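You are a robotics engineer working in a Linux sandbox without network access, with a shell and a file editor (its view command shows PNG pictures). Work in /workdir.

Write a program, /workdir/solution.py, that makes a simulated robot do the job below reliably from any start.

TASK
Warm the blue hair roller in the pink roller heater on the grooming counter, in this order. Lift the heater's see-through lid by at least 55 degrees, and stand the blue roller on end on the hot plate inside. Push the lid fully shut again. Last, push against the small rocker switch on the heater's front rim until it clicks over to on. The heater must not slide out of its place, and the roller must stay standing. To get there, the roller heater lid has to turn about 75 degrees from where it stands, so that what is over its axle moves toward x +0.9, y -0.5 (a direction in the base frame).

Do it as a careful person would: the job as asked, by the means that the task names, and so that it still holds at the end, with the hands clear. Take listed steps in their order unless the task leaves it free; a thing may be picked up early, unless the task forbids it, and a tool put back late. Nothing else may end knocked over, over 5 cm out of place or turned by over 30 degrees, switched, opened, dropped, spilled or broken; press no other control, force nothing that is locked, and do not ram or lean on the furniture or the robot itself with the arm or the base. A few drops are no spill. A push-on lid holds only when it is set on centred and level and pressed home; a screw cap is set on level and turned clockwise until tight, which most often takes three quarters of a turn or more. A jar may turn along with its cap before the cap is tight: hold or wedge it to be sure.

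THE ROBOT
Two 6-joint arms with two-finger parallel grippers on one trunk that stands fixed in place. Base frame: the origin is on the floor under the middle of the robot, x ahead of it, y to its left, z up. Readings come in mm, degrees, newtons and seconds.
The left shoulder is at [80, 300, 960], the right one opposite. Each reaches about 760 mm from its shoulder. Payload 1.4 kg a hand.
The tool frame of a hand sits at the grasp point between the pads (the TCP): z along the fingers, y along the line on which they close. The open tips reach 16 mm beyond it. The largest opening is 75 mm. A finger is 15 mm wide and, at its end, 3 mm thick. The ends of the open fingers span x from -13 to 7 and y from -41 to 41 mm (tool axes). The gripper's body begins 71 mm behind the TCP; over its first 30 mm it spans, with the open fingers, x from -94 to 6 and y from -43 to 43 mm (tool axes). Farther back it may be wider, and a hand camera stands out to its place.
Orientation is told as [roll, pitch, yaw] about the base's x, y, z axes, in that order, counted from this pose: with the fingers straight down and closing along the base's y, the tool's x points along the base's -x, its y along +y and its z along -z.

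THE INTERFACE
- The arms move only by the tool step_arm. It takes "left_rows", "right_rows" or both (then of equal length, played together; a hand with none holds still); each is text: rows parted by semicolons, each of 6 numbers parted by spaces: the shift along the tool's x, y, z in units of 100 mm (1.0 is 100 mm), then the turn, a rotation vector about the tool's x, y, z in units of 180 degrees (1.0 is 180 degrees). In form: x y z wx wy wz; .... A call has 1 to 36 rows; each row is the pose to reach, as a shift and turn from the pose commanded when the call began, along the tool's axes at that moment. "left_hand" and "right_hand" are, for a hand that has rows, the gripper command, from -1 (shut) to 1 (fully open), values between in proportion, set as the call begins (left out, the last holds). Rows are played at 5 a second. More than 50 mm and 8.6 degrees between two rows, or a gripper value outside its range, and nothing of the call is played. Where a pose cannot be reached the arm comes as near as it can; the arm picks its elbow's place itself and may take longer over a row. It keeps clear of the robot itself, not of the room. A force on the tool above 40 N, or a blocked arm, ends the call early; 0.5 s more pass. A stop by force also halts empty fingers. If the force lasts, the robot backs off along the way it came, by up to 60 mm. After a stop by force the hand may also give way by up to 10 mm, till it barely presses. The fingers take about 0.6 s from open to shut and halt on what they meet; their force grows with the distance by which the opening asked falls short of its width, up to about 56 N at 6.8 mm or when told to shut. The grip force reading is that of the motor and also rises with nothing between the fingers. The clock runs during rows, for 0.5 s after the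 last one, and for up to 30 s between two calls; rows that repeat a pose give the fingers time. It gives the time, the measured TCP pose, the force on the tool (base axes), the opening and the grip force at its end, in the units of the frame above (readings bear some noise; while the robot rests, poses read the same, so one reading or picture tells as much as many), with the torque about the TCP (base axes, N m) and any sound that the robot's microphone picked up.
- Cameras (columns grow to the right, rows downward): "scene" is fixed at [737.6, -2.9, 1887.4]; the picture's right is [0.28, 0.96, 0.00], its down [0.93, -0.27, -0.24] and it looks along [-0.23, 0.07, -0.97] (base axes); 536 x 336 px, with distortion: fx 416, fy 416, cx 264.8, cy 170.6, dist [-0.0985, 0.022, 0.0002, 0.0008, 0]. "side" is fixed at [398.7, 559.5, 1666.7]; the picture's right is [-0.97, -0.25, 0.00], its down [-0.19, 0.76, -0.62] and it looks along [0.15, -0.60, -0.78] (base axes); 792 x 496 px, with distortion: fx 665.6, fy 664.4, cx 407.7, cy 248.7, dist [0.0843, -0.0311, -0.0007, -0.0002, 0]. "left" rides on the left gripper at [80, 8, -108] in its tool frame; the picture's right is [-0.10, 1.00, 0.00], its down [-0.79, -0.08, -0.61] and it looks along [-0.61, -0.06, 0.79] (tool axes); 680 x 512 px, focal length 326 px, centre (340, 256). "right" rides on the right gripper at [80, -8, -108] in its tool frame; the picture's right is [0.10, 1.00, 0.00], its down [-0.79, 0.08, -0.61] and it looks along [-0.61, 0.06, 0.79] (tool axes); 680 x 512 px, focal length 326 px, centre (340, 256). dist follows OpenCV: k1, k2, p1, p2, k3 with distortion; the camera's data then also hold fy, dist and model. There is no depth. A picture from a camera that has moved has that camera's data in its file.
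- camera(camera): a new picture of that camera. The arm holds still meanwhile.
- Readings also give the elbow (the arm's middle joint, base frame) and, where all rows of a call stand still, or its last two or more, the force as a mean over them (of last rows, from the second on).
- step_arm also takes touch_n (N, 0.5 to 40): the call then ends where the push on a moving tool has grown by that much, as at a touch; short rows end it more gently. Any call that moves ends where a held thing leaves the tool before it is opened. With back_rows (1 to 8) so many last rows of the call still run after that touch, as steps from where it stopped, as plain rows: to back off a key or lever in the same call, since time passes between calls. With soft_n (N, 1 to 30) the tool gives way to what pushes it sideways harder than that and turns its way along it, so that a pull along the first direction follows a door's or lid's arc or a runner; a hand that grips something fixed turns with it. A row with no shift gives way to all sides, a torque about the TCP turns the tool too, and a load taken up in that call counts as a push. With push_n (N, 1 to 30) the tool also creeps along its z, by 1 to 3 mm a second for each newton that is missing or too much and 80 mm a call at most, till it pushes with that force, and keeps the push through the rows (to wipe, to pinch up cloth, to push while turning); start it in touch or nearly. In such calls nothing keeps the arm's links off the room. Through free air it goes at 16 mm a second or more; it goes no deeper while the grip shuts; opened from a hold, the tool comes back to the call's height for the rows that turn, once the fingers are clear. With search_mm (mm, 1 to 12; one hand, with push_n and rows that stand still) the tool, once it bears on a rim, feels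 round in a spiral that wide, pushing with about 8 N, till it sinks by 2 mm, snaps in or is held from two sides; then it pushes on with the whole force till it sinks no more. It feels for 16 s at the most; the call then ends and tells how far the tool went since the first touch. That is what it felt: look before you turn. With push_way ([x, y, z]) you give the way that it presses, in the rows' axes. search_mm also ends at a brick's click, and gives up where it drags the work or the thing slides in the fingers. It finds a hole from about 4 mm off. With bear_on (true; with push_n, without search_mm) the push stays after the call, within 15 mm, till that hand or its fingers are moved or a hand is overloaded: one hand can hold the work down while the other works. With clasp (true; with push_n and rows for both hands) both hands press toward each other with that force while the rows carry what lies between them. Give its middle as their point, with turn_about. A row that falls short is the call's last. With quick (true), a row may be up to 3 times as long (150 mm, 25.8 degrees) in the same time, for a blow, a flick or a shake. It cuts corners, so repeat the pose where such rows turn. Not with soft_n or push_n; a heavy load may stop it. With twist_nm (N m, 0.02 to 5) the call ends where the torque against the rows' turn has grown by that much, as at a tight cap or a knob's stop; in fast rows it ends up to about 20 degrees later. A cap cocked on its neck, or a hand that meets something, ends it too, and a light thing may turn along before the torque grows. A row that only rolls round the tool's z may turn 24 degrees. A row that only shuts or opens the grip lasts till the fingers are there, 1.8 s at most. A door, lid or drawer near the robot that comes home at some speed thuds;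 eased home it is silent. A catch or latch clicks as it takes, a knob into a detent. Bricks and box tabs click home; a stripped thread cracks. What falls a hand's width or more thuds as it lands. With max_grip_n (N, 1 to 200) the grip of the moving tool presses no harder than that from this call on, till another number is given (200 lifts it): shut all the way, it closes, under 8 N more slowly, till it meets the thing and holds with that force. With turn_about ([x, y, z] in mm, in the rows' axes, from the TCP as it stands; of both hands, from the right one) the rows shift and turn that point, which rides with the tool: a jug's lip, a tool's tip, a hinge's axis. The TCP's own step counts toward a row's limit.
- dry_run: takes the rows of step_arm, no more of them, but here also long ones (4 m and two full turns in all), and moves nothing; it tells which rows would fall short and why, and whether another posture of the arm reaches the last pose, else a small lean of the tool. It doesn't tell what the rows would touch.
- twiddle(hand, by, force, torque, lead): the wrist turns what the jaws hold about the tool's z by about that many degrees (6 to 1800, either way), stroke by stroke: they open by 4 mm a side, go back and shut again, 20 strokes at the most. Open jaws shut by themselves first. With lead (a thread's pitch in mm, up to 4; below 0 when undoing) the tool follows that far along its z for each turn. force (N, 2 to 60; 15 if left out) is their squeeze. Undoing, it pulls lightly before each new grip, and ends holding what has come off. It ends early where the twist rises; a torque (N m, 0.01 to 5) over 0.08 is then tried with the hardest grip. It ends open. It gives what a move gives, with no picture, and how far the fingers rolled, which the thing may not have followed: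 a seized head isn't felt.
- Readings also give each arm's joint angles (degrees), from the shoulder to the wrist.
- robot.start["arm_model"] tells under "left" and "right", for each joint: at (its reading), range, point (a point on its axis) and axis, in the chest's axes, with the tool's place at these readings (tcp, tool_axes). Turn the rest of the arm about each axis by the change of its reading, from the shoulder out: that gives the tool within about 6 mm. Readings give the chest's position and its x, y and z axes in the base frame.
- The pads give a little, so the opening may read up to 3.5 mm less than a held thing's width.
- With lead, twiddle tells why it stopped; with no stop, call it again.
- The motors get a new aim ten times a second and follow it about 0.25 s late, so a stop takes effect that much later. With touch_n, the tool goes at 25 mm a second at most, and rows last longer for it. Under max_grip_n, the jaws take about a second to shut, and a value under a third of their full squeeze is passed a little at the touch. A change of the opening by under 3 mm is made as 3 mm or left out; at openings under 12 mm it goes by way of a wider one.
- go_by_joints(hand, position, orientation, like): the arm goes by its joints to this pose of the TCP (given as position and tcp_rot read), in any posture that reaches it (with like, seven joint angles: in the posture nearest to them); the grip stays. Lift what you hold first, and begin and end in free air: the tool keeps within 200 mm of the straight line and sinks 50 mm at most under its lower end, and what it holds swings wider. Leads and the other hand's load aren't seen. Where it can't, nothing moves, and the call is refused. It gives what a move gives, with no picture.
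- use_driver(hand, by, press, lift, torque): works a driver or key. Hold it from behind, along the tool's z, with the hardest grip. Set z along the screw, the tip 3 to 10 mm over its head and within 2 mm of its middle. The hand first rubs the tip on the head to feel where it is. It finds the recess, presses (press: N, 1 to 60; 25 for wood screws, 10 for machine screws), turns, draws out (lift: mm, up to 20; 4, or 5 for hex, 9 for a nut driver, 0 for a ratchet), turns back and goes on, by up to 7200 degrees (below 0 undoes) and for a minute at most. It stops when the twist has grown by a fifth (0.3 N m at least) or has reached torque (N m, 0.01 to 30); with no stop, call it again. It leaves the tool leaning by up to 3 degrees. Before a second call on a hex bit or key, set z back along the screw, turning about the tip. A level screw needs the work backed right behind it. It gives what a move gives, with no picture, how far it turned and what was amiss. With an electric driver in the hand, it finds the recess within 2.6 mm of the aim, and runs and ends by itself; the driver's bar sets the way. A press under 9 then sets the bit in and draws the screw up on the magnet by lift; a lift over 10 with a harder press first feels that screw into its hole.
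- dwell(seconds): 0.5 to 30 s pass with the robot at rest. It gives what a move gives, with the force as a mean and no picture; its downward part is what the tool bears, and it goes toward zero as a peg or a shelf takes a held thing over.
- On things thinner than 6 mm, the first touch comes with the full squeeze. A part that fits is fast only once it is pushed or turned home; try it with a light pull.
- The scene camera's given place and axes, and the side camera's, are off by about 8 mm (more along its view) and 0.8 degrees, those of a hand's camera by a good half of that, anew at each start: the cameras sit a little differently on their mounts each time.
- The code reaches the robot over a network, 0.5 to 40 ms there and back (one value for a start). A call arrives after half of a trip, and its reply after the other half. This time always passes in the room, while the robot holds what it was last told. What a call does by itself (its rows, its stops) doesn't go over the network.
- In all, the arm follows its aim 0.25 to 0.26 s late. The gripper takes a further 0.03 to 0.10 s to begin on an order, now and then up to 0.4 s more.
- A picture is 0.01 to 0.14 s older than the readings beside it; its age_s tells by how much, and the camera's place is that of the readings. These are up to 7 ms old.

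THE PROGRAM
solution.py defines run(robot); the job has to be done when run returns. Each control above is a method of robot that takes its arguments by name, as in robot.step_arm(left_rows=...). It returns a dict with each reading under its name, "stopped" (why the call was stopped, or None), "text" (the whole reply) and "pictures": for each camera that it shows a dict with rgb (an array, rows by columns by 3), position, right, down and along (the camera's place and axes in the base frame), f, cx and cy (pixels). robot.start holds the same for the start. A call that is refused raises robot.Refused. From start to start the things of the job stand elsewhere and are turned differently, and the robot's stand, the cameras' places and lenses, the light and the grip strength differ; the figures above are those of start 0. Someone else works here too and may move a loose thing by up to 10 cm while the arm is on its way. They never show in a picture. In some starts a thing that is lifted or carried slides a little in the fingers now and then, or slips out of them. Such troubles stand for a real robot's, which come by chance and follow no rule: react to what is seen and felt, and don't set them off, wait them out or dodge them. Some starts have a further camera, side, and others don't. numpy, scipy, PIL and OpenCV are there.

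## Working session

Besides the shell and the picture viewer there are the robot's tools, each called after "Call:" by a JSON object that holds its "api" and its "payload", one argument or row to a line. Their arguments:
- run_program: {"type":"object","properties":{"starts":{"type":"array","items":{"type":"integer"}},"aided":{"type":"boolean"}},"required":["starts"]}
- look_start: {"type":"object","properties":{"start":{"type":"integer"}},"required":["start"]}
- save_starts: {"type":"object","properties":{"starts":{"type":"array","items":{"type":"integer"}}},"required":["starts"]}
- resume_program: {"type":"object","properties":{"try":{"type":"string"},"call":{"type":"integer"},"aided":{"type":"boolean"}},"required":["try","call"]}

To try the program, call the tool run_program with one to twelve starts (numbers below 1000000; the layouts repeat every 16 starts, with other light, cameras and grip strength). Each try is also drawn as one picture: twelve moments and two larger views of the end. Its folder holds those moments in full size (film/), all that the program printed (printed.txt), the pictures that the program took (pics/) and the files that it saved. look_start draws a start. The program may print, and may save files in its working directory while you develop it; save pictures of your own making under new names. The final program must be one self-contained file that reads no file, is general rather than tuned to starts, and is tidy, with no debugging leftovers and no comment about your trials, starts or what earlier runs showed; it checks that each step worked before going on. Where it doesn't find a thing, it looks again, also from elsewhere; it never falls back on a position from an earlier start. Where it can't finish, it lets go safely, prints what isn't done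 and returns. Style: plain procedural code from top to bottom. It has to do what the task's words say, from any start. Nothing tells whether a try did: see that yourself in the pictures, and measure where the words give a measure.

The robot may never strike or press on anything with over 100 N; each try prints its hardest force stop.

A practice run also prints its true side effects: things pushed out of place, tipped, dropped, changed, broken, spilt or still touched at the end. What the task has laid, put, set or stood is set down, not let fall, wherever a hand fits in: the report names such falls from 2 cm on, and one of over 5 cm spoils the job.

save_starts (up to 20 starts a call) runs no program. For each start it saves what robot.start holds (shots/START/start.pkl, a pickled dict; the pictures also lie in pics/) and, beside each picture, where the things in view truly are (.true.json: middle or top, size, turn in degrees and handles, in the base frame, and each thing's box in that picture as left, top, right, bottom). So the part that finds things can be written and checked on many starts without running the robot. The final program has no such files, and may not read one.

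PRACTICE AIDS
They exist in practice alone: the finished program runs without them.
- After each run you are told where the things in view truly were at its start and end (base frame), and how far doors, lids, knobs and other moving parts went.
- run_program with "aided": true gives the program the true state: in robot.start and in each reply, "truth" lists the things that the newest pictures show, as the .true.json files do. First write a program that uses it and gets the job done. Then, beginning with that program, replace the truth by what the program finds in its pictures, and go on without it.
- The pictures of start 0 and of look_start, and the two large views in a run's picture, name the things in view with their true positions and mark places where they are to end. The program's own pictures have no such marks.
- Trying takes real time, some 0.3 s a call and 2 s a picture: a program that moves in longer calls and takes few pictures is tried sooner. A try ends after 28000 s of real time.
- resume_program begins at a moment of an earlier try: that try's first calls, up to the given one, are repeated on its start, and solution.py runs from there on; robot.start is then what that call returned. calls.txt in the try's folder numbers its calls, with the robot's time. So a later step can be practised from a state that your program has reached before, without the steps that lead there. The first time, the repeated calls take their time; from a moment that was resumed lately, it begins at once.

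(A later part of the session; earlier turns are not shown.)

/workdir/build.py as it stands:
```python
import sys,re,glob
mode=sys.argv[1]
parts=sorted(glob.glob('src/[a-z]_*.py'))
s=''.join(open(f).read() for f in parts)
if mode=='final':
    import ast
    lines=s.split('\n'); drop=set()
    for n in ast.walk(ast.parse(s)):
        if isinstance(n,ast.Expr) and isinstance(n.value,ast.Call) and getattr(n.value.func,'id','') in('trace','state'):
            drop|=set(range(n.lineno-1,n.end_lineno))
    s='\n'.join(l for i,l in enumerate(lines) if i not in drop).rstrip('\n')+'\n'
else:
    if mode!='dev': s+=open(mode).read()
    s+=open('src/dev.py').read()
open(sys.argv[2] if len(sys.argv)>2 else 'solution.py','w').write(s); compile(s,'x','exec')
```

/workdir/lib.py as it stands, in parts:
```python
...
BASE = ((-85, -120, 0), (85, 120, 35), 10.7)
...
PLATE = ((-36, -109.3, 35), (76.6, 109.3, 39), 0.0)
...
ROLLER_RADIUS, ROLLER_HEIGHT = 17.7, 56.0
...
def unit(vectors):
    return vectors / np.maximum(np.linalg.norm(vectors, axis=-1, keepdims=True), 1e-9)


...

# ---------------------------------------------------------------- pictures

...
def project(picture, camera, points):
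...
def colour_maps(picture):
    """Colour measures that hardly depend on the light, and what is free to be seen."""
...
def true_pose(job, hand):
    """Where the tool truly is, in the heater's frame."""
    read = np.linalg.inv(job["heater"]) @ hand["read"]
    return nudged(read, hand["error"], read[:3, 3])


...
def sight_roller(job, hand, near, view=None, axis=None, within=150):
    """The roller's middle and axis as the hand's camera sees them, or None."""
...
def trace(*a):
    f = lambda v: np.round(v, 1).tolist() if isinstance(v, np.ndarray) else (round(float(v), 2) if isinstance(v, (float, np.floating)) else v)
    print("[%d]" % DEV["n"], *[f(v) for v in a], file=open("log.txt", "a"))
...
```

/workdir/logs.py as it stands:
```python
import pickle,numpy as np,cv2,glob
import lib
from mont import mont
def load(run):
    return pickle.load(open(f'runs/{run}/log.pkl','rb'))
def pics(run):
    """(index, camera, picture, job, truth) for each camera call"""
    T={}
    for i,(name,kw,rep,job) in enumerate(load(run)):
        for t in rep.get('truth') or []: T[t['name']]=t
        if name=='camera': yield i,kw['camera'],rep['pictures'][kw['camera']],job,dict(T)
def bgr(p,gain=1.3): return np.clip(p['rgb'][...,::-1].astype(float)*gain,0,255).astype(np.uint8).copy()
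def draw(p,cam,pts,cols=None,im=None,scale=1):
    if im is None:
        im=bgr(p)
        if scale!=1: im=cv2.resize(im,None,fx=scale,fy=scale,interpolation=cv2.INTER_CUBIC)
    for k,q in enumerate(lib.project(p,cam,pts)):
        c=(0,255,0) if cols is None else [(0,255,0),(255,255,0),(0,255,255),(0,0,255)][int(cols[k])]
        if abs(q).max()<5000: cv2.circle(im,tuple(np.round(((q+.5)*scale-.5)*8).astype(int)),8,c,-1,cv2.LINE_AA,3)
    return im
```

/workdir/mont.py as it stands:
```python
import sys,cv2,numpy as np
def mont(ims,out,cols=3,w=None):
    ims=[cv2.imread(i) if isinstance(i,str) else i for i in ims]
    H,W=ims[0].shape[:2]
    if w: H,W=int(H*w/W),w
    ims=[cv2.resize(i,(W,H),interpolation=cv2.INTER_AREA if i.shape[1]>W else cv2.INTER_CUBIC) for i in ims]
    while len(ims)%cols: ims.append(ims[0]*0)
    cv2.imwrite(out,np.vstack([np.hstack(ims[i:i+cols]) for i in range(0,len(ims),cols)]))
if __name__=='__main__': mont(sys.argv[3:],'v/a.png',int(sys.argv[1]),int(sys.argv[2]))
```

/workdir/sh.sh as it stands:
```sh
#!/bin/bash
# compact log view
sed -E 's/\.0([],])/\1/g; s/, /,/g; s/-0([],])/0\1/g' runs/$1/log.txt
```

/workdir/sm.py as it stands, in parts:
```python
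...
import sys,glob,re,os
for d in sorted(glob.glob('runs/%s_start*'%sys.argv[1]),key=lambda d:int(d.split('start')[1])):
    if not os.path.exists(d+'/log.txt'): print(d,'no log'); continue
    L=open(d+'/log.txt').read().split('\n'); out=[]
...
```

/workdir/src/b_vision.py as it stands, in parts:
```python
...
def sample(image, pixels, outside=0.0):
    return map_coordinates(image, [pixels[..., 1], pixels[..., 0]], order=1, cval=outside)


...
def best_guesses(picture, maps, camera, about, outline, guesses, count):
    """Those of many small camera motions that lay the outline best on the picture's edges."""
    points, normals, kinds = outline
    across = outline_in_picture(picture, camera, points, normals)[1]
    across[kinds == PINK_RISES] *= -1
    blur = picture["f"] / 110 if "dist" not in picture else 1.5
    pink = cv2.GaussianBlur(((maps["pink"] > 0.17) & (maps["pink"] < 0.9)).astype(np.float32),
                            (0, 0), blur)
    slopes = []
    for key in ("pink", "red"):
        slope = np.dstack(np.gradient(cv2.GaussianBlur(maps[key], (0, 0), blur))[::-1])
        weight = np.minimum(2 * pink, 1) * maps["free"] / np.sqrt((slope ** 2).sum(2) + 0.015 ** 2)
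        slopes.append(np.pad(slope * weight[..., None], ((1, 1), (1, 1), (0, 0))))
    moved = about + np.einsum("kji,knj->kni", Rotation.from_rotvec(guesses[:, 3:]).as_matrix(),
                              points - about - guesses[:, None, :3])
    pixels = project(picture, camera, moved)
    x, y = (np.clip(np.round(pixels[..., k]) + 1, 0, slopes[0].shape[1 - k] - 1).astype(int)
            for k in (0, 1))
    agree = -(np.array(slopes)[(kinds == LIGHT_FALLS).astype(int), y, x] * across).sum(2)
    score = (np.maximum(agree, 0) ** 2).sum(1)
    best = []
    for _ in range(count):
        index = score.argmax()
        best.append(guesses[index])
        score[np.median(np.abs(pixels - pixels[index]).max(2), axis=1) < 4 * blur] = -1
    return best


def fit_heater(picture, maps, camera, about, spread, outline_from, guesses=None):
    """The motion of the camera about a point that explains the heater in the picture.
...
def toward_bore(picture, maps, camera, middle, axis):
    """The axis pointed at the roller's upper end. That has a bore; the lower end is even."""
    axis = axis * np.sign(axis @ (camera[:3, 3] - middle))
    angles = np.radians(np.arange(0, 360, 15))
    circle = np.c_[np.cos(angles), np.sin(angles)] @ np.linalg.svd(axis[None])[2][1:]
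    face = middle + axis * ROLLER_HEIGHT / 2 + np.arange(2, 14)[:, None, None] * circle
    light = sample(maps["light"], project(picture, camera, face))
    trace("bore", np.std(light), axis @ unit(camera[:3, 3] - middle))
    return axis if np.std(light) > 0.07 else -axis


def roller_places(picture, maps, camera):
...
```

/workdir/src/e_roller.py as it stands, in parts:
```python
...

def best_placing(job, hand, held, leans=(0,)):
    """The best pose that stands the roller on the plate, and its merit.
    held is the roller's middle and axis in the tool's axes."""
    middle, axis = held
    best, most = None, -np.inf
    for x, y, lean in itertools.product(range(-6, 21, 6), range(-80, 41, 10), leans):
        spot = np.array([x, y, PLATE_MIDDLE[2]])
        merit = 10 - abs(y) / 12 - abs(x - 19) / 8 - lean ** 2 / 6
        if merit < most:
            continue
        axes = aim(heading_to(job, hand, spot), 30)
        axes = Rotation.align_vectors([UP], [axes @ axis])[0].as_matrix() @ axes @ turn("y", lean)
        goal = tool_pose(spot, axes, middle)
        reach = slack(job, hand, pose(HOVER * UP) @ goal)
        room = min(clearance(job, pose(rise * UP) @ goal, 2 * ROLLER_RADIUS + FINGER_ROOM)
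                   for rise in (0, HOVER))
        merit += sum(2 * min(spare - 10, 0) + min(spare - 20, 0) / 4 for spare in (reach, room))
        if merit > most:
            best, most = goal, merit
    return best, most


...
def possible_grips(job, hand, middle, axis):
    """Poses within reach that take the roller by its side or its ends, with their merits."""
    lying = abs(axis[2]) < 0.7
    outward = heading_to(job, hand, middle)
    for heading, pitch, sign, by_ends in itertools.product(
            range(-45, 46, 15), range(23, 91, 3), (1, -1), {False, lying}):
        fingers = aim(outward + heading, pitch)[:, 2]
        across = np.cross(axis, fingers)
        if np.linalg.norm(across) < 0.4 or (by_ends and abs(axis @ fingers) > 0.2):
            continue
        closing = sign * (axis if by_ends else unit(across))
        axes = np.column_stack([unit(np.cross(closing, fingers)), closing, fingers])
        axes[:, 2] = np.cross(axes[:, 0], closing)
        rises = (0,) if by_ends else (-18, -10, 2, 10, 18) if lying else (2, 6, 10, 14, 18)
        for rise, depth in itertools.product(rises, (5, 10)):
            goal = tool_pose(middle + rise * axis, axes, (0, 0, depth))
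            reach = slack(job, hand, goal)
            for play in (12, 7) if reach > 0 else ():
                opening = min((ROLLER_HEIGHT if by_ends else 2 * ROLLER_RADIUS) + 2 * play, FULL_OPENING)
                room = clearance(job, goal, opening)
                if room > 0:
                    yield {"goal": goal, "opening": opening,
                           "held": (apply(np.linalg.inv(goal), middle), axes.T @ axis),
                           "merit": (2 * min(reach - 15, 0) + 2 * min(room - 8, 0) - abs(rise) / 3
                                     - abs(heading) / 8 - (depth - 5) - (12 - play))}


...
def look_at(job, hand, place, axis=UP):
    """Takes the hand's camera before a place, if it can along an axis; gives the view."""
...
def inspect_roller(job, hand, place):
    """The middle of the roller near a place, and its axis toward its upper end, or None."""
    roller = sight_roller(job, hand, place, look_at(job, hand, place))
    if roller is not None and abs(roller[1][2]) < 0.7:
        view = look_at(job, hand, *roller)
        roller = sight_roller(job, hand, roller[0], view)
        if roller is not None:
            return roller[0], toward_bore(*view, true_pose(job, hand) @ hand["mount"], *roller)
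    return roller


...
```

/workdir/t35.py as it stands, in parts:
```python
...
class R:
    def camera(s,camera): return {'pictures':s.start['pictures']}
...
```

Call:
{"api": "run_program", "payload": {
  "starts": [1,3,12,16],
  "aided": true
}}

```text
start 1: the program ran to its end; ended at 160 s after 102 calls; force stops 0; side effects: blue hair roller tipped; blue hair roller on the floor; blue hair roller was dropped, not set down; picture: runs/023_start1/film.png
truly, at the start (base frame, mm): roller heater lid middle [683.0, 48.0, 950.0], turned to -0.0 degrees (shut 0.0, open 95.0); blue hair roller middle [620.0, -212.0, 878.0], turned 153.0 degrees; roller heater hot plate top [684.0, 48.0, 889.0], turned -120.0 degrees; roller heater switch middle [569.0, 16.0, 889.0], turned to -12.0 degrees (shut -12.0, open 12.0); comb middle [524.0, -240.0, 852.0], turned -98.0 degrees; hair dryer middle [727.0, 390.0, 889.0], turned -90.0 degrees; orange flannel middle [595.0, -521.0, 853.0], its own corners [[464.0, -434.0, 853.0], [506.0, -648.0, 853.0], [722.0, -606.0, 853.0], [680.0, -392.0, 853.0]], 100% lying open; electric toothbrush middle [694.0, -300.0, 958.0], turned -90.0 degrees; hair dryer switch middle [724.0, 342.0, 904.0], slid to 0.0 (shut 0.0, open 20.0); grooming counter top drawer middle [640.0, -100.0, 709.0], slid to 0.0 (shut 0.0, open 336.0); roller heater middle [667.0, 58.0, 882.0], turned -120.0 degrees; toothbrush charger middle [824.0, -200.0, 871.0], turned -90.0 degrees; grooming counter left door middle [485.0, 364.0, 458.0], turned to 0.0 degrees (shut 0.0, open 100.0)
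truly, at the end (base frame, mm): roller heater lid middle [683.0, 48.0, 950.0], turned to -0.0 degrees (shut 0.0, open 95.0); roller heater hot plate top [684.0, 48.0, 889.0], turned -120.0 degrees; roller heater switch middle [569.0, 16.0, 889.0], turned to -12.0 degrees (shut -12.0, open 12.0); comb middle [524.0, -240.0, 852.0], turned -98.0 degrees; electric toothbrush middle [694.0, -300.0, 958.0], turned -90.0 degrees; hair dryer middle [727.0, 390.0, 889.0], turned -90.0 degrees; orange flannel middle [595.0, -521.0, 853.0], its own corners [[464.0, -434.0, 853.0], [506.0, -648.0, 853.0], [722.0, -606.0, 853.0], [680.0, -392.0, 853.0]], 100% lying open; hair dryer switch middle [724.0, 342.0, 904.0], slid to 0.0 (shut 0.0, open 20.0); roller heater middle [667.0, 58.0, 882.0], turned -120.0 degrees; grooming counter top drawer middle [640.0, -100.0, 709.0], slid to 0.0 (shut 0.0, open 336.0)
truly, parts that move: roller heater lid turns from 0 (shut) to 95 (open) degrees: -0 at the start, -0 to -0 on the way, -0 at the end; roller heater switch turns from -12 (shut) to 12 (open) degrees: -12 at the start, -12 to -12 on the way, -12 at the end; hair dryer switch slides from 0 (shut) to 20 (open) mm: 0 at the start, 0 to 0 on the way, 0 at the end; grooming counter top drawer slides from 0 (shut) to 336 (open) mm: 0 at the start, 0 to 0 on the way, 0 at the end; grooming counter left door turns from 0 (shut) to 100 (open) degrees: 0 at the start, 0 to 0 on the way, 0 at the end; hand soap pump head slides from 0 (shut) to 16 (open) mm: -0 at the start, -0 to -0 on the way, -0 at the end; grooming counter second drawer slides from 0 (shut) to 336 (open) mm: 0 at the start, 0 to 0 on the way, 0 at the end

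start 3: the program ran to its end; ended at 169 s after 106 calls; force stops 0; side effects: blue hair roller tipped; blue hair roller was let fall 3 cm into its place; picture: runs/023_start3/film.png
truly, at the start (base frame, mm): roller heater lid middle [683.0, 98.0, 950.0], turned to -0.0 degrees (shut 0.0, open 95.0); blue hair roller middle [620.0, -189.0, 878.0], turned -149.0 degrees; roller heater hot plate top [684.0, 98.0, 889.0], turned -120.0 degrees; roller heater switch middle [569.0, 66.0, 889.0], turned to -12.0 degrees (shut -12.0, open 12.0); comb middle [524.0, -190.0, 852.0], turned -98.0 degrees; orange flannel middle [595.0, -471.0, 853.0], its own corners [[464.0, -384.0, 853.0], [506.0, -598.0, 853.0], [722.0, -556.0, 853.0], [680.0, -342.0, 853.0]], 100% lying open; electric toothbrush middle [694.0, -250.0, 958.0], turned -90.0 degrees; hair dryer middle [727.0, 440.0, 889.0], turned -90.0 degrees; roller heater middle [667.0, 108.0, 882.0], turned -120.0 degrees; hair dryer switch middle [724.0, 392.0, 904.0], slid to 0.0 (shut 0.0, open 20.0); grooming counter top drawer middle [640.0, -50.0, 709.0], slid to 0.0 (shut 0.0, open 336.0); pink bath sponge middle [574.0, -670.0, 870.0]
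truly, at the end (base frame, mm): roller heater lid middle [683.0, 98.0, 950.0], turned to -0.0 degrees (shut 0.0, open 95.0); blue hair roller middle [547.0, -256.0, 867.0], turned -9.0 degrees; roller heater hot plate top [684.0, 98.0, 889.0], turned -120.0 degrees; roller heater switch middle [569.0, 66.0, 889.0], turned to -12.0 degrees (shut -12.0, open 12.0); comb middle [524.0, -190.0, 852.0], turned -98.0 degrees; orange flannel middle [595.0, -471.0, 853.0], its own corners [[464.0, -384.0, 853.0], [506.0, -598.0, 853.0], [722.0, -556.0, 853.0], [680.0, -342.0, 853.0]], 100% lying open; electric toothbrush middle [694.0, -250.0, 958.0], turned -90.0 degrees; hair dryer middle [727.0, 440.0, 889.0], turned -90.0 degrees; hair dryer switch middle [724.0, 392.0, 904.0], slid to 0.0 (shut 0.0, open 20.0); roller heater middle [667.0, 108.0, 882.0], turned -120.0 degrees; pink bath sponge middle [574.0, -670.0, 870.0]; grooming counter top drawer middle [640.0, -50.0, 709.0], slid to 0.0 (shut 0.0, open 336.0)
truly, parts that move: roller heater lid turns from 0 (shut) to 95 (open) degrees: -0 at the start, -0 to -0 on the way, -0 at the end; roller heater switch turns from -12 (shut) to 12 (open) degrees: -12 at the start, -12 to -12 on the way, -12 at the end; hair dryer switch slides from 0 (shut) to 20 (open) mm: 0 at the start, 0 to 0 on the way, 0 at the end; grooming counter top drawer slides from 0 (shut) to 336 (open) mm: 0 at the start, 0 to 0 on the way, 0 at the end; hand soap pump head slides from 0 (shut) to 16 (open) mm: -0 at the start, -0 to -0 on the way, -0 at the end; grooming counter second drawer slides from 0 (shut) to 336 (open) mm: 0 at the start, 0 to 0 on the way, 0 at the end

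start 12: the program ran to its end; ended at 272 s after 177 calls; force stops 0; side effects: blue hair roller tipped; blue hair roller was dropped, not set down; blue hair roller was let fall 5 cm into its place; picture: runs/023_start12/film.png
truly, at the start (base frame, mm): roller heater lid middle [683.0, 98.0, 950.0], turned to -0.0 degrees (shut 0.0, open 95.0); blue hair roller middle [607.0, -135.0, 878.0], turned 14.0 degrees; roller heater hot plate top [684.0, 98.0, 889.0], turned -120.0 degrees; roller heater switch middle [569.0, 66.0, 889.0], turned to -12.0 degrees (shut -12.0, open 12.0); comb middle [524.0, -190.0, 852.0], turned -98.0 degrees; orange flannel middle [595.0, -471.0, 853.0], its own corners [[464.0, -384.0, 853.0], [506.0, -598.0, 853.0], [722.0, -556.0, 853.0], [680.0, -342.0, 853.0]], 100% lying open; electric toothbrush middle [694.0, -250.0, 958.0], turned -90.0 degrees; hair dryer middle [727.0, 440.0, 889.0], turned -90.0 degrees; roller heater middle [667.0, 108.0, 882.0], turned -120.0 degrees; hair dryer switch middle [724.0, 392.0, 904.0], slid to 0.0 (shut 0.0, open 20.0); grooming counter top drawer middle [640.0, -50.0, 709.0], slid to 0.0 (shut 0.0, open 336.0); pink bath sponge middle [574.0, -670.0, 870.0]
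truly, at the end (base frame, mm): roller heater lid middle [683.0, 98.0, 950.0], turned to -0.0 degrees (shut 0.0, open 95.0); blue hair roller middle [516.0, -28.0, 867.0], turned 15.0 degrees; roller heater hot plate top [684.0, 98.0, 889.0], turned -120.0 degrees; roller heater switch middle [569.0, 66.0, 889.0], turned to -12.0 degrees (shut -12.0, open 12.0); comb middle [523.0, -190.0, 852.0], turned -98.0 degrees; orange flannel middle [595.0, -471.0, 853.0], its own corners [[464.0, -384.0, 853.0], [506.0, -598.0, 853.0], [722.0, -556.0, 853.0], [680.0, -342.0, 853.0]], 100% lying open; electric toothbrush middle [694.0, -250.0, 958.0], turned -90.0 degrees; hair dryer middle [727.0, 440.0, 889.0], turned -90.0 degrees; hair dryer switch middle [724.0, 392.0, 904.0], slid to 0.0 (shut 0.0, open 20.0); roller heater middle [667.0, 108.0, 882.0], turned -120.0 degrees; pink bath sponge middle [574.0, -670.0, 870.0]
truly, parts that move: roller heater lid turns from 0 (shut) to 95 (open) degrees: -0 at the start, -0 to -0 on the way, -0 at the end; roller heater switch turns from -12 (shut) to 12 (open) degrees: -12 at the start, -12 to -12 on the way, -12 at the end; hair dryer switch slides from 0 (shut) to 20 (open) mm: 0 at the start, 0 to 0 on the way, 0 at the end; grooming counter top drawer slides from 0 (shut) to 336 (open) mm: 0 at the start, 0 to 0 on the way, 0 at the end; hand soap pump head slides from 0 (shut) to 16 (open) mm: -0 at the start, -0 to -0 on the way, -0 at the end; grooming counter second drawer slides from 0 (shut) to 336 (open) mm: 0 at the start, 0 to 0 on the way, 0 at the end

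start 16: the program ran to its end; ended at 257 s after 180 calls; force stops 0; side effects: blue hair roller tipped; blue hair roller was let fall 3 cm into its place; picture: runs/023_start16/film.png
truly, at the start (base frame, mm): roller heater lid middle [683.0, 148.0, 950.0], turned to -0.0 degrees (shut 0.0, open 95.0); blue hair roller middle [633.0, -43.0, 878.0], turned -76.0 degrees; roller heater hot plate top [684.0, 148.0, 889.0], turned -120.0 degrees; roller heater switch middle [569.0, 116.0, 889.0], turned to -12.0 degrees (shut -12.0, open 12.0); comb middle [524.0, -140.0, 852.0], turned -98.0 degrees; orange flannel middle [595.0, -421.0, 853.0], its own corners [[464.0, -334.0, 853.0], [506.0, -548.0, 853.0], [722.0, -506.0, 853.0], [680.0, -292.0, 853.0]], 100% lying open; roller heater middle [667.0, 158.0, 882.0], turned -120.0 degrees; electric toothbrush middle [694.0, -200.0, 958.0], turned -90.0 degrees; hair dryer middle [727.0, 490.0, 889.0], turned -90.0 degrees; hair dryer switch middle [724.0, 442.0, 904.0], slid to 0.0 (shut 0.0, open 20.0); pink bath sponge middle [574.0, -620.0, 870.0]; grooming counter top drawer middle [640.0, 0.0, 709.0], slid to 0.0 (shut 0.0, open 336.0)
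truly, at the end (base frame, mm): roller heater lid middle [683.0, 148.0, 950.0], turned to -0.0 degrees (shut 0.0, open 95.0); blue hair roller middle [620.0, -216.0, 867.0], turned 22.0 degrees; roller heater hot plate top [684.0, 148.0, 889.0], turned -120.0 degrees; roller heater switch middle [569.0, 116.0, 889.0], turned to -12.0 degrees (shut -12.0, open 12.0); comb middle [524.0, -140.0, 852.0], turned -98.0 degrees; orange flannel middle [595.0, -421.0, 853.0], its own corners [[464.0, -334.0, 853.0], [506.0, -548.0, 853.0], [722.0, -506.0, 853.0], [680.0, -292.0, 853.0]], 100% lying open; electric toothbrush middle [694.0, -200.0, 958.0], turned -90.0 degrees; roller heater middle [667.0, 158.0, 882.0], turned -120.0 degrees; hair dryer middle [727.0, 490.0, 889.0], turned -90.0 degrees; hair dryer switch middle [724.0, 442.0, 904.0], slid to 0.0 (shut 0.0, open 20.0); pink bath sponge middle [574.0, -620.0, 870.0]
truly, parts that move: roller heater lid turns from 0 (shut) to 95 (open) degrees: -0 at the start, -0 to -0 on the way, -0 at the end; roller heater switch turns from -12 (shut) to 12 (open) degrees: -12 at the start, -12 to -12 on the way, -12 at the end; hair dryer switch slides from 0 (shut) to 20 (open) mm: 0 at the start, 0 to 0 on the way, 0 at the end; grooming counter top drawer slides from 0 (shut) to 336 (open) mm: 0 at the start, 0 to 0 on the way, 0 at the end; grooming counter second drawer slides from 0 (shut) to 336 (open) mm: 0 at the start, 0 to 0 on the way, 0 at the end; lotion pump head slides from 0 (shut) to 16 (open) mm: -0 at the start, -0 to -0 on the way, -0 at the end
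```

```bash
cd /workdir && python3 build.py dev lib.py && ./sm.py 023 | cut -c1-600; cat > t42.py <<'E'
from logs import *
from lib import *
import lib,sys,re,glob
lib.trace=lambda *a:None
ims=[]
for d in sorted(sum([glob.glob('runs/%s_start*'%r) for r in sys.argv[1:]],[])):
    run=d[5:]; L=load(run); txt=open(d+'/log.txt').read()
    for n,m,v in re.findall(r'\[(\d+)\] roller (\[.*?\]).*\n\[\d+\] bore (.*)',txt):
        n=int(n); name=L[n][1]['camera']; job=L[n+1][3]; h=job['hands'][name]; h['read']=L[n][3]['hands'][name]['read']
        p=L[n][2]['pictures'][name]; maps=colour_maps(p); cam=true_pose(job,h)@h['mount']
        mid,axis=sight_roller(job,h,np.array(eval(m)),(p,maps))
        got=[]; lib.trace=lambda *a:got.append(a)
        top=toward_bore(p,maps,cam,mid,axis); lib.trace=lambda *a:None
        axis=axis*np.sign(axis@(cam[:3,3]-mid))
        c=project(p,cam,mid); r=55
        M=np.array([[130/r,0,130-c[0]*130/r],[0,130/r,130-c[1]*130/r]])
        im=cv2.warpAffine(bgr(p,1.5),M,(260,260),flags=cv2.INTER_CUBIC)
        a=np.radians(np.arange(0,360,30)); circ=np.c_[np.cos(a),np.sin(a)]@np.linalg.svd(axis[None])[2][1:]
        for q in project(p,cam,mid+axis*28+13*circ): cv2.circle(im,tuple(np.round(M@np.r_[q,1]).astype(int)),1,(0,255,255),-1)
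        cv2.putText(im,'%s:%d %s'%(run[9:],n,' '.join('%.3f'%x for x in got[0][1:])),(3,252),0,.55,(0,0,200),2); ims.append(im)
mont(ims,'v/a.png',6,260)
E
python3 t42.py 023
```

```text
023_start1 6:L0.0 8:gri-40.67 19:grip34.4 28:L0.0 32:gri-54.78 43:grip56.9 52:L0.0 56:gri-45.0 58:left hand out of reach, approached as far as the arm can: ro 73:grip56.6 77:thud, thud 99:L0.0 101:noroller
023_start3 6:L0.0 8:gri-40.67 11:noroller 16:L0.0 18:gri-40.67 31:grip35.1 40:L0.0 44:gri-45.99 45:right hand out of reach, approached as far as the arm can: r 59:grip56.8 60:right hand out of reach, approached as far as the arm can: r 64:right hand out of reach, approached as far as the arm can: r 69:L0.0 73:gri-54.43 85:grip57.3 94:L0.0 98:gri-105.0 101:L0.0 105:gri-105.0
023_start12 6:L0.0 8:gri-40.67 21:grip35.1 30:L0.0 32:gri-40.67 43:grip35.1 52:L0.0 56:gri-44.49 72:grip56.8 81:L0.0 85:gri-46.88 96:grip57.1 105:L0.0 109:gri-41.99 121:grip56.8 130:L0.0 134:gri-45.0 145:grip56.8 154:L0.0 158:gri-47.22 171:grip56.8 175:"right hand out of reach, approached as far as the arm can: 
023_start16 6:L0.0 8:gri-40.67 23:grip34.7 32:L0.0 36:gri-57.72 49:grip56.8 58:L0.0 62:gri-53.47 73:grip33.0 82:L0.0 86:gri-54.31 98:grip33.0 102:"right hand out of reach, approached as far as the arm can:  107:L0.0 111:gri-52.39 124:grip33.0 128:"right hand out of reach, approached as far as the arm can:  133:L0.0 137:gri-54.95 150:grip56.4 154:"right hand out of reach, approached as far as the arm can:  159:L0.0 163:gri-54.04 174:grip57.1
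```

View /workdir/v/a.png

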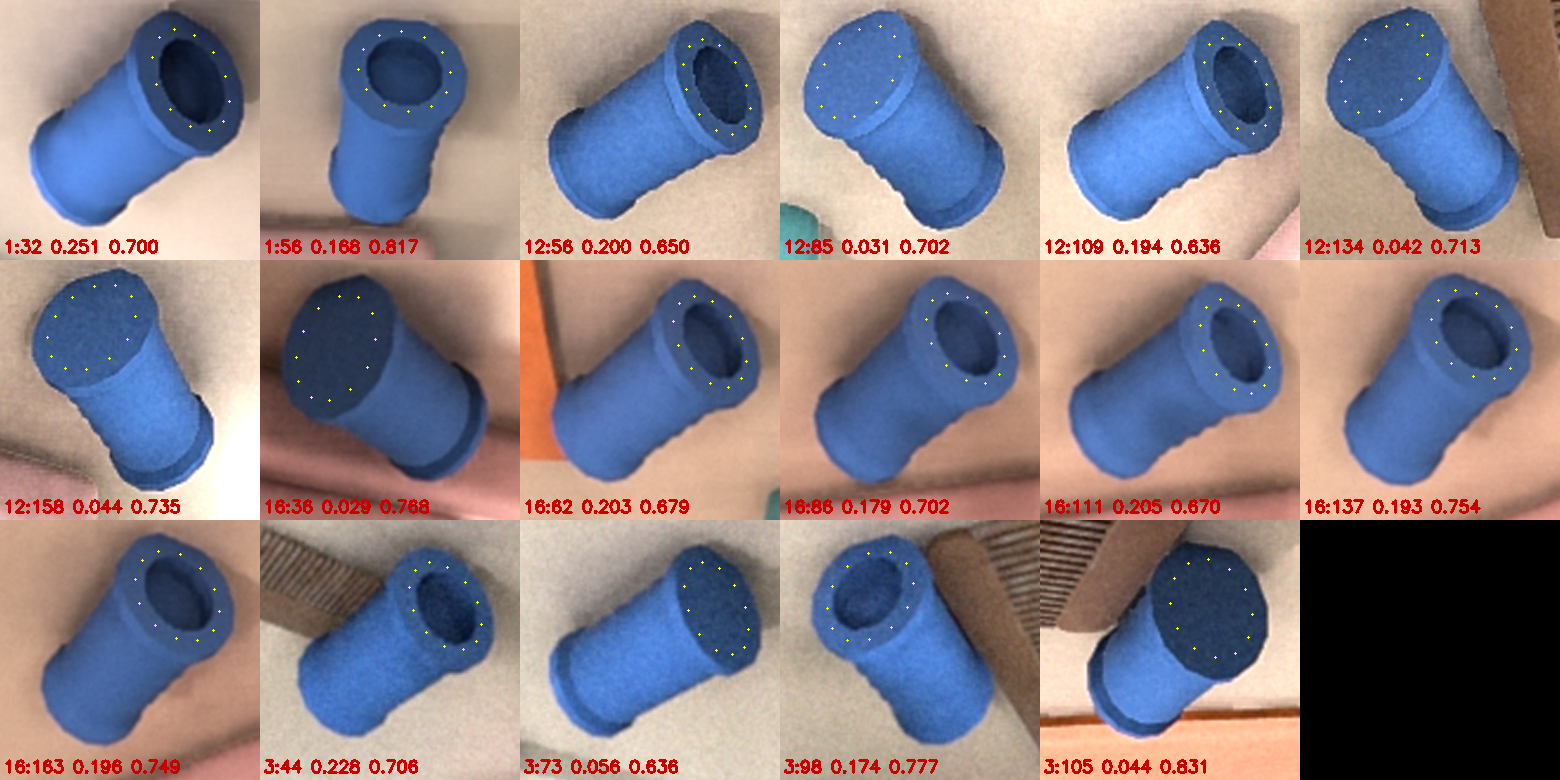

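```bash
cd /workdir && grep -h "out of reach" runs/02[23]*/log.txt | sed -E 's/.*(left|right) hand out of reach, approached as far as the arm can://' | cut -c1-150; ./sh.sh 023_start3 | sed -n '/\[9[4-9]\]/p' | cut -c1-160; cat > t43.py <<'E'
from logs import *
from lib import *
import lib
lib.trace=lambda *a:print(*a)
L=load('023_start3'); job=L[99][3]; hand=job['hands']['right']
print(job['tall'], hand['error'])
E
python3 t43.py
```

```text
 row 10 (row 10: joint 4 at its end (1 is at the shoulder); short by 15.0 mm and 0.0 degrees)']
 row 4 (row 4: joint 4 at its end (1 is at the shoulder); short by 11.0 mm and 0.0 degrees)']
 row 4 (row 4: joint 4 at its end (1 is at the shoulder); short by 5.0 mm and 0.0 degrees)']
 row 5 (row 5: joint 4 at its end (1 is at the shoulder); short by 11.0 mm and 0.0 degrees)']
 row 6 (row 6: joint 4 at its end (1 is at the shoulder); short by 10.0 mm and 0.0 degrees)']
 row 2 (row 2: the arm can't take that pose from this posture; short by 11.0 mm and 0.0 degrees)"]
 row 1 (row 1: the arm can't take that pose from this posture; short by 9.0 mm and 0.0 degrees)"]
 row 2 (row 2: the arm can't take that pose from this posture; short by 14.0 mm and 0.0 degrees)"]
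 row 2 (row 2: the arm can't take that pose from this posture; short by 8.0 mm and 0.0 degrees)"]
 row 25 (row 25: joint 4 at its end (1 is at the shoulder); short by 14.0 mm and 0.0 degrees)']
 row 5 (row 5: joint 4 at its end (1 is at the shoulder); short by 9.0 mm and 0.0 degrees)']
 row 1 (row 1: joint 4 at its end (1 is at the shoulder); short by 5.0 mm and 0.0 degrees)']
[94] register right [-0.1,0.1,0.1] [0,0,0] doubt [0.9,0.8,0.8] 245 0.92
[94] lid 0.0 rocker 12 t 142.4 tcp [-128.1,-204,153.1] lag [2,-4.2,3] F [-1.5,-2.9,-1.2] w 75.0 [0,-12,[78,-375,17],90]
[96] roller [91.3,-377.4,11.1] [0.3,-1,0.1] 0.46
[98] roller [89.5,-384.3,3.5] [0.4,-0.9,0.1] 0.76
[98] bore 0.17 0.78
[98] grip -105.0 0
[(array([ 212.30125037, -300.91837216,    0.        ]), np.float64(14.0)), (array([ 413.77620455, -304.27603304,    0.        ]), np.float64(37.4423942565918))] [-1.30526074e+00 -1.91873771e+01 -9.97872681e+00 -2.38892305e-02
  2.56766646e-02 -5.22625707e-03]
```

```bash
cd /workdir && python3 - <<'E'
def sub(f,a,b,n=1):
    s=open(f).read(); assert s.count(a)>=1,(f,a); open(f,'w').write(s.replace(a,b,n))
sub('src/b_vision.py','''    face = middle + axis * ROLLER_HEIGHT / 2 + np.arange(2, 14)[:, None, None] * circle
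    light = sample(maps["light"], project(picture, camera, face))
    trace("bore", np.std(light), axis @ unit(camera[:3, 3] - middle))
    return axis if np.std(light) > 0.07 else -axis
''','''    face = middle + axis * ROLLER_HEIGHT / 2
    inner, outer = (np.median(sample(maps["light"], project(picture, camera, face + radius * circle)))
                    for radius in (5, 13))
    trace("bore", outer - inner, axis @ unit(camera[:3, 3] - middle))
    return axis if outer - inner > 0.12 else -axis
''')
sub('src/e_roller.py','''    if roller is not None and abs(roller[1][2]) < 0.7:
        view = look_at(job, hand, *roller)
        roller = sight_roller(job, hand, roller[0], view)
        if roller is not None:
            return roller[0], toward_bore(*view, true_pose(job, hand) @ hand["mount"], *roller)
    return roller
''','''    if roller is None or not lying(roller[1]):
        return roller
    view = look_at(job, hand, *roller)
    roller = sight_roller(job, hand, roller[0], view)
    if roller is None or not lying(roller[1]):
        return roller
    middle = np.append(roller[0][:2], ROLLER_RADIUS + PLATE[1][2] * (roller[0][2] > BASE[1][2]))
    return middle, toward_bore(*view, true_pose(job, hand) @ hand["mount"], *roller)
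''')
sub('src/e_roller.py','''    lying = abs(axis[2]) < 0.7
    outward''','''    outward''')
sub('src/e_roller.py','{False, lying}','{False, lying(axis)}')
sub('src/e_roller.py','if lying else','if lying(axis) else')
sub('src/e_roller.py','''def best_placing(''','''def lying(axis):
    return abs(axis[2]) < 0.7


def best_placing(''')
sub('src/e_roller.py','''    return best


def over_plate''','''    return best


def over_plate''')
E
python3 build.py dev lib.py; sed -i "s/^mont(ims.*/mont(ims,'v\/a.png',6,260)/; s/ims.append(im)$/ims.append(im); print(run[9:],n,np.round(got[0][1:],2),end='; ')/" t42.py; python3 t42.py 023; grep -n "guesses = \[(UP" -B6 -A16 src/e_roller.py
```

```text
1 32 [0.64 0.7 ]; 1 56 [0.33 0.82]; 12 56 [0.41 0.65]; 12 85 [0.  0.7]; 12 109 [0.41 0.64]; 12 134 [0.04 0.71]; 12 158 [-0.    0.73]; 16 36 [0.01 0.77]; 16 62 [0.44 0.68]; 16 86 [0.38 0.7 ]; 16 111 [0.44 0.67]; 16 137 [0.43 0.75]; 16 163 [0.41 0.75]; 3 44 [0.52 0.71]; 3 73 [-0.06  0.64]; 3 98 [0.37 0.78]; 3 105 [0.   0.83]; 99-# ---------------------------------------------------------------- the roller: taking and putting
100-
101-def sight_roller(job, hand, near, view=None, axis=None, within=150):
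102-    """The roller's middle and axis as the hand's camera sees them, or None."""
103-    picture, maps = view or hand_view(job, hand)
104-    camera = true_pose(job, hand) @ hand["mount"]
105:    guesses = [(UP, 3)] + [(turn("z", yaw)[0], 20) for yaw in range(0, 180, 30)]
106-    if axis is not None:
107-        guesses = [(axis, 15)]
108-    best, least = None, 1.5
109-    for border in blue_patches(maps, 300)[:4]:
110-        for guess, spread in guesses:
111-            middle, seen_axis, error = fit_roller(picture, maps, camera, border, near, guess, spread)
112-            if axis is None:
113-                lowest = (middle[2] - abs(seen_axis[2]) * ROLLER_HEIGHT / 2
114-                          - np.hypot(*seen_axis[:2]) * ROLLER_RADIUS)
115-                error += max(min(abs(lowest), abs(lowest - PLATE[1][2])) - 8, 0) / 20
116-            if error < least and np.linalg.norm(middle - near) < within:
117-                best, least = (middle, seen_axis), error
118-    trace("roller", *(best or ()), least)
119-    return best
120-
121-
```

```bash
cd /workdir && sed -i 's/outer - inner > 0.12/outer - inner > 0.17/' src/b_vision.py && sed -i 's/^DROP_AT, DROP_TILT = .*/DROP_AT, DROP_TILT = (0.8, 1.05), 8/' e_drop.py && python3 build.py e_drop.py
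```

```text
(no output)
```

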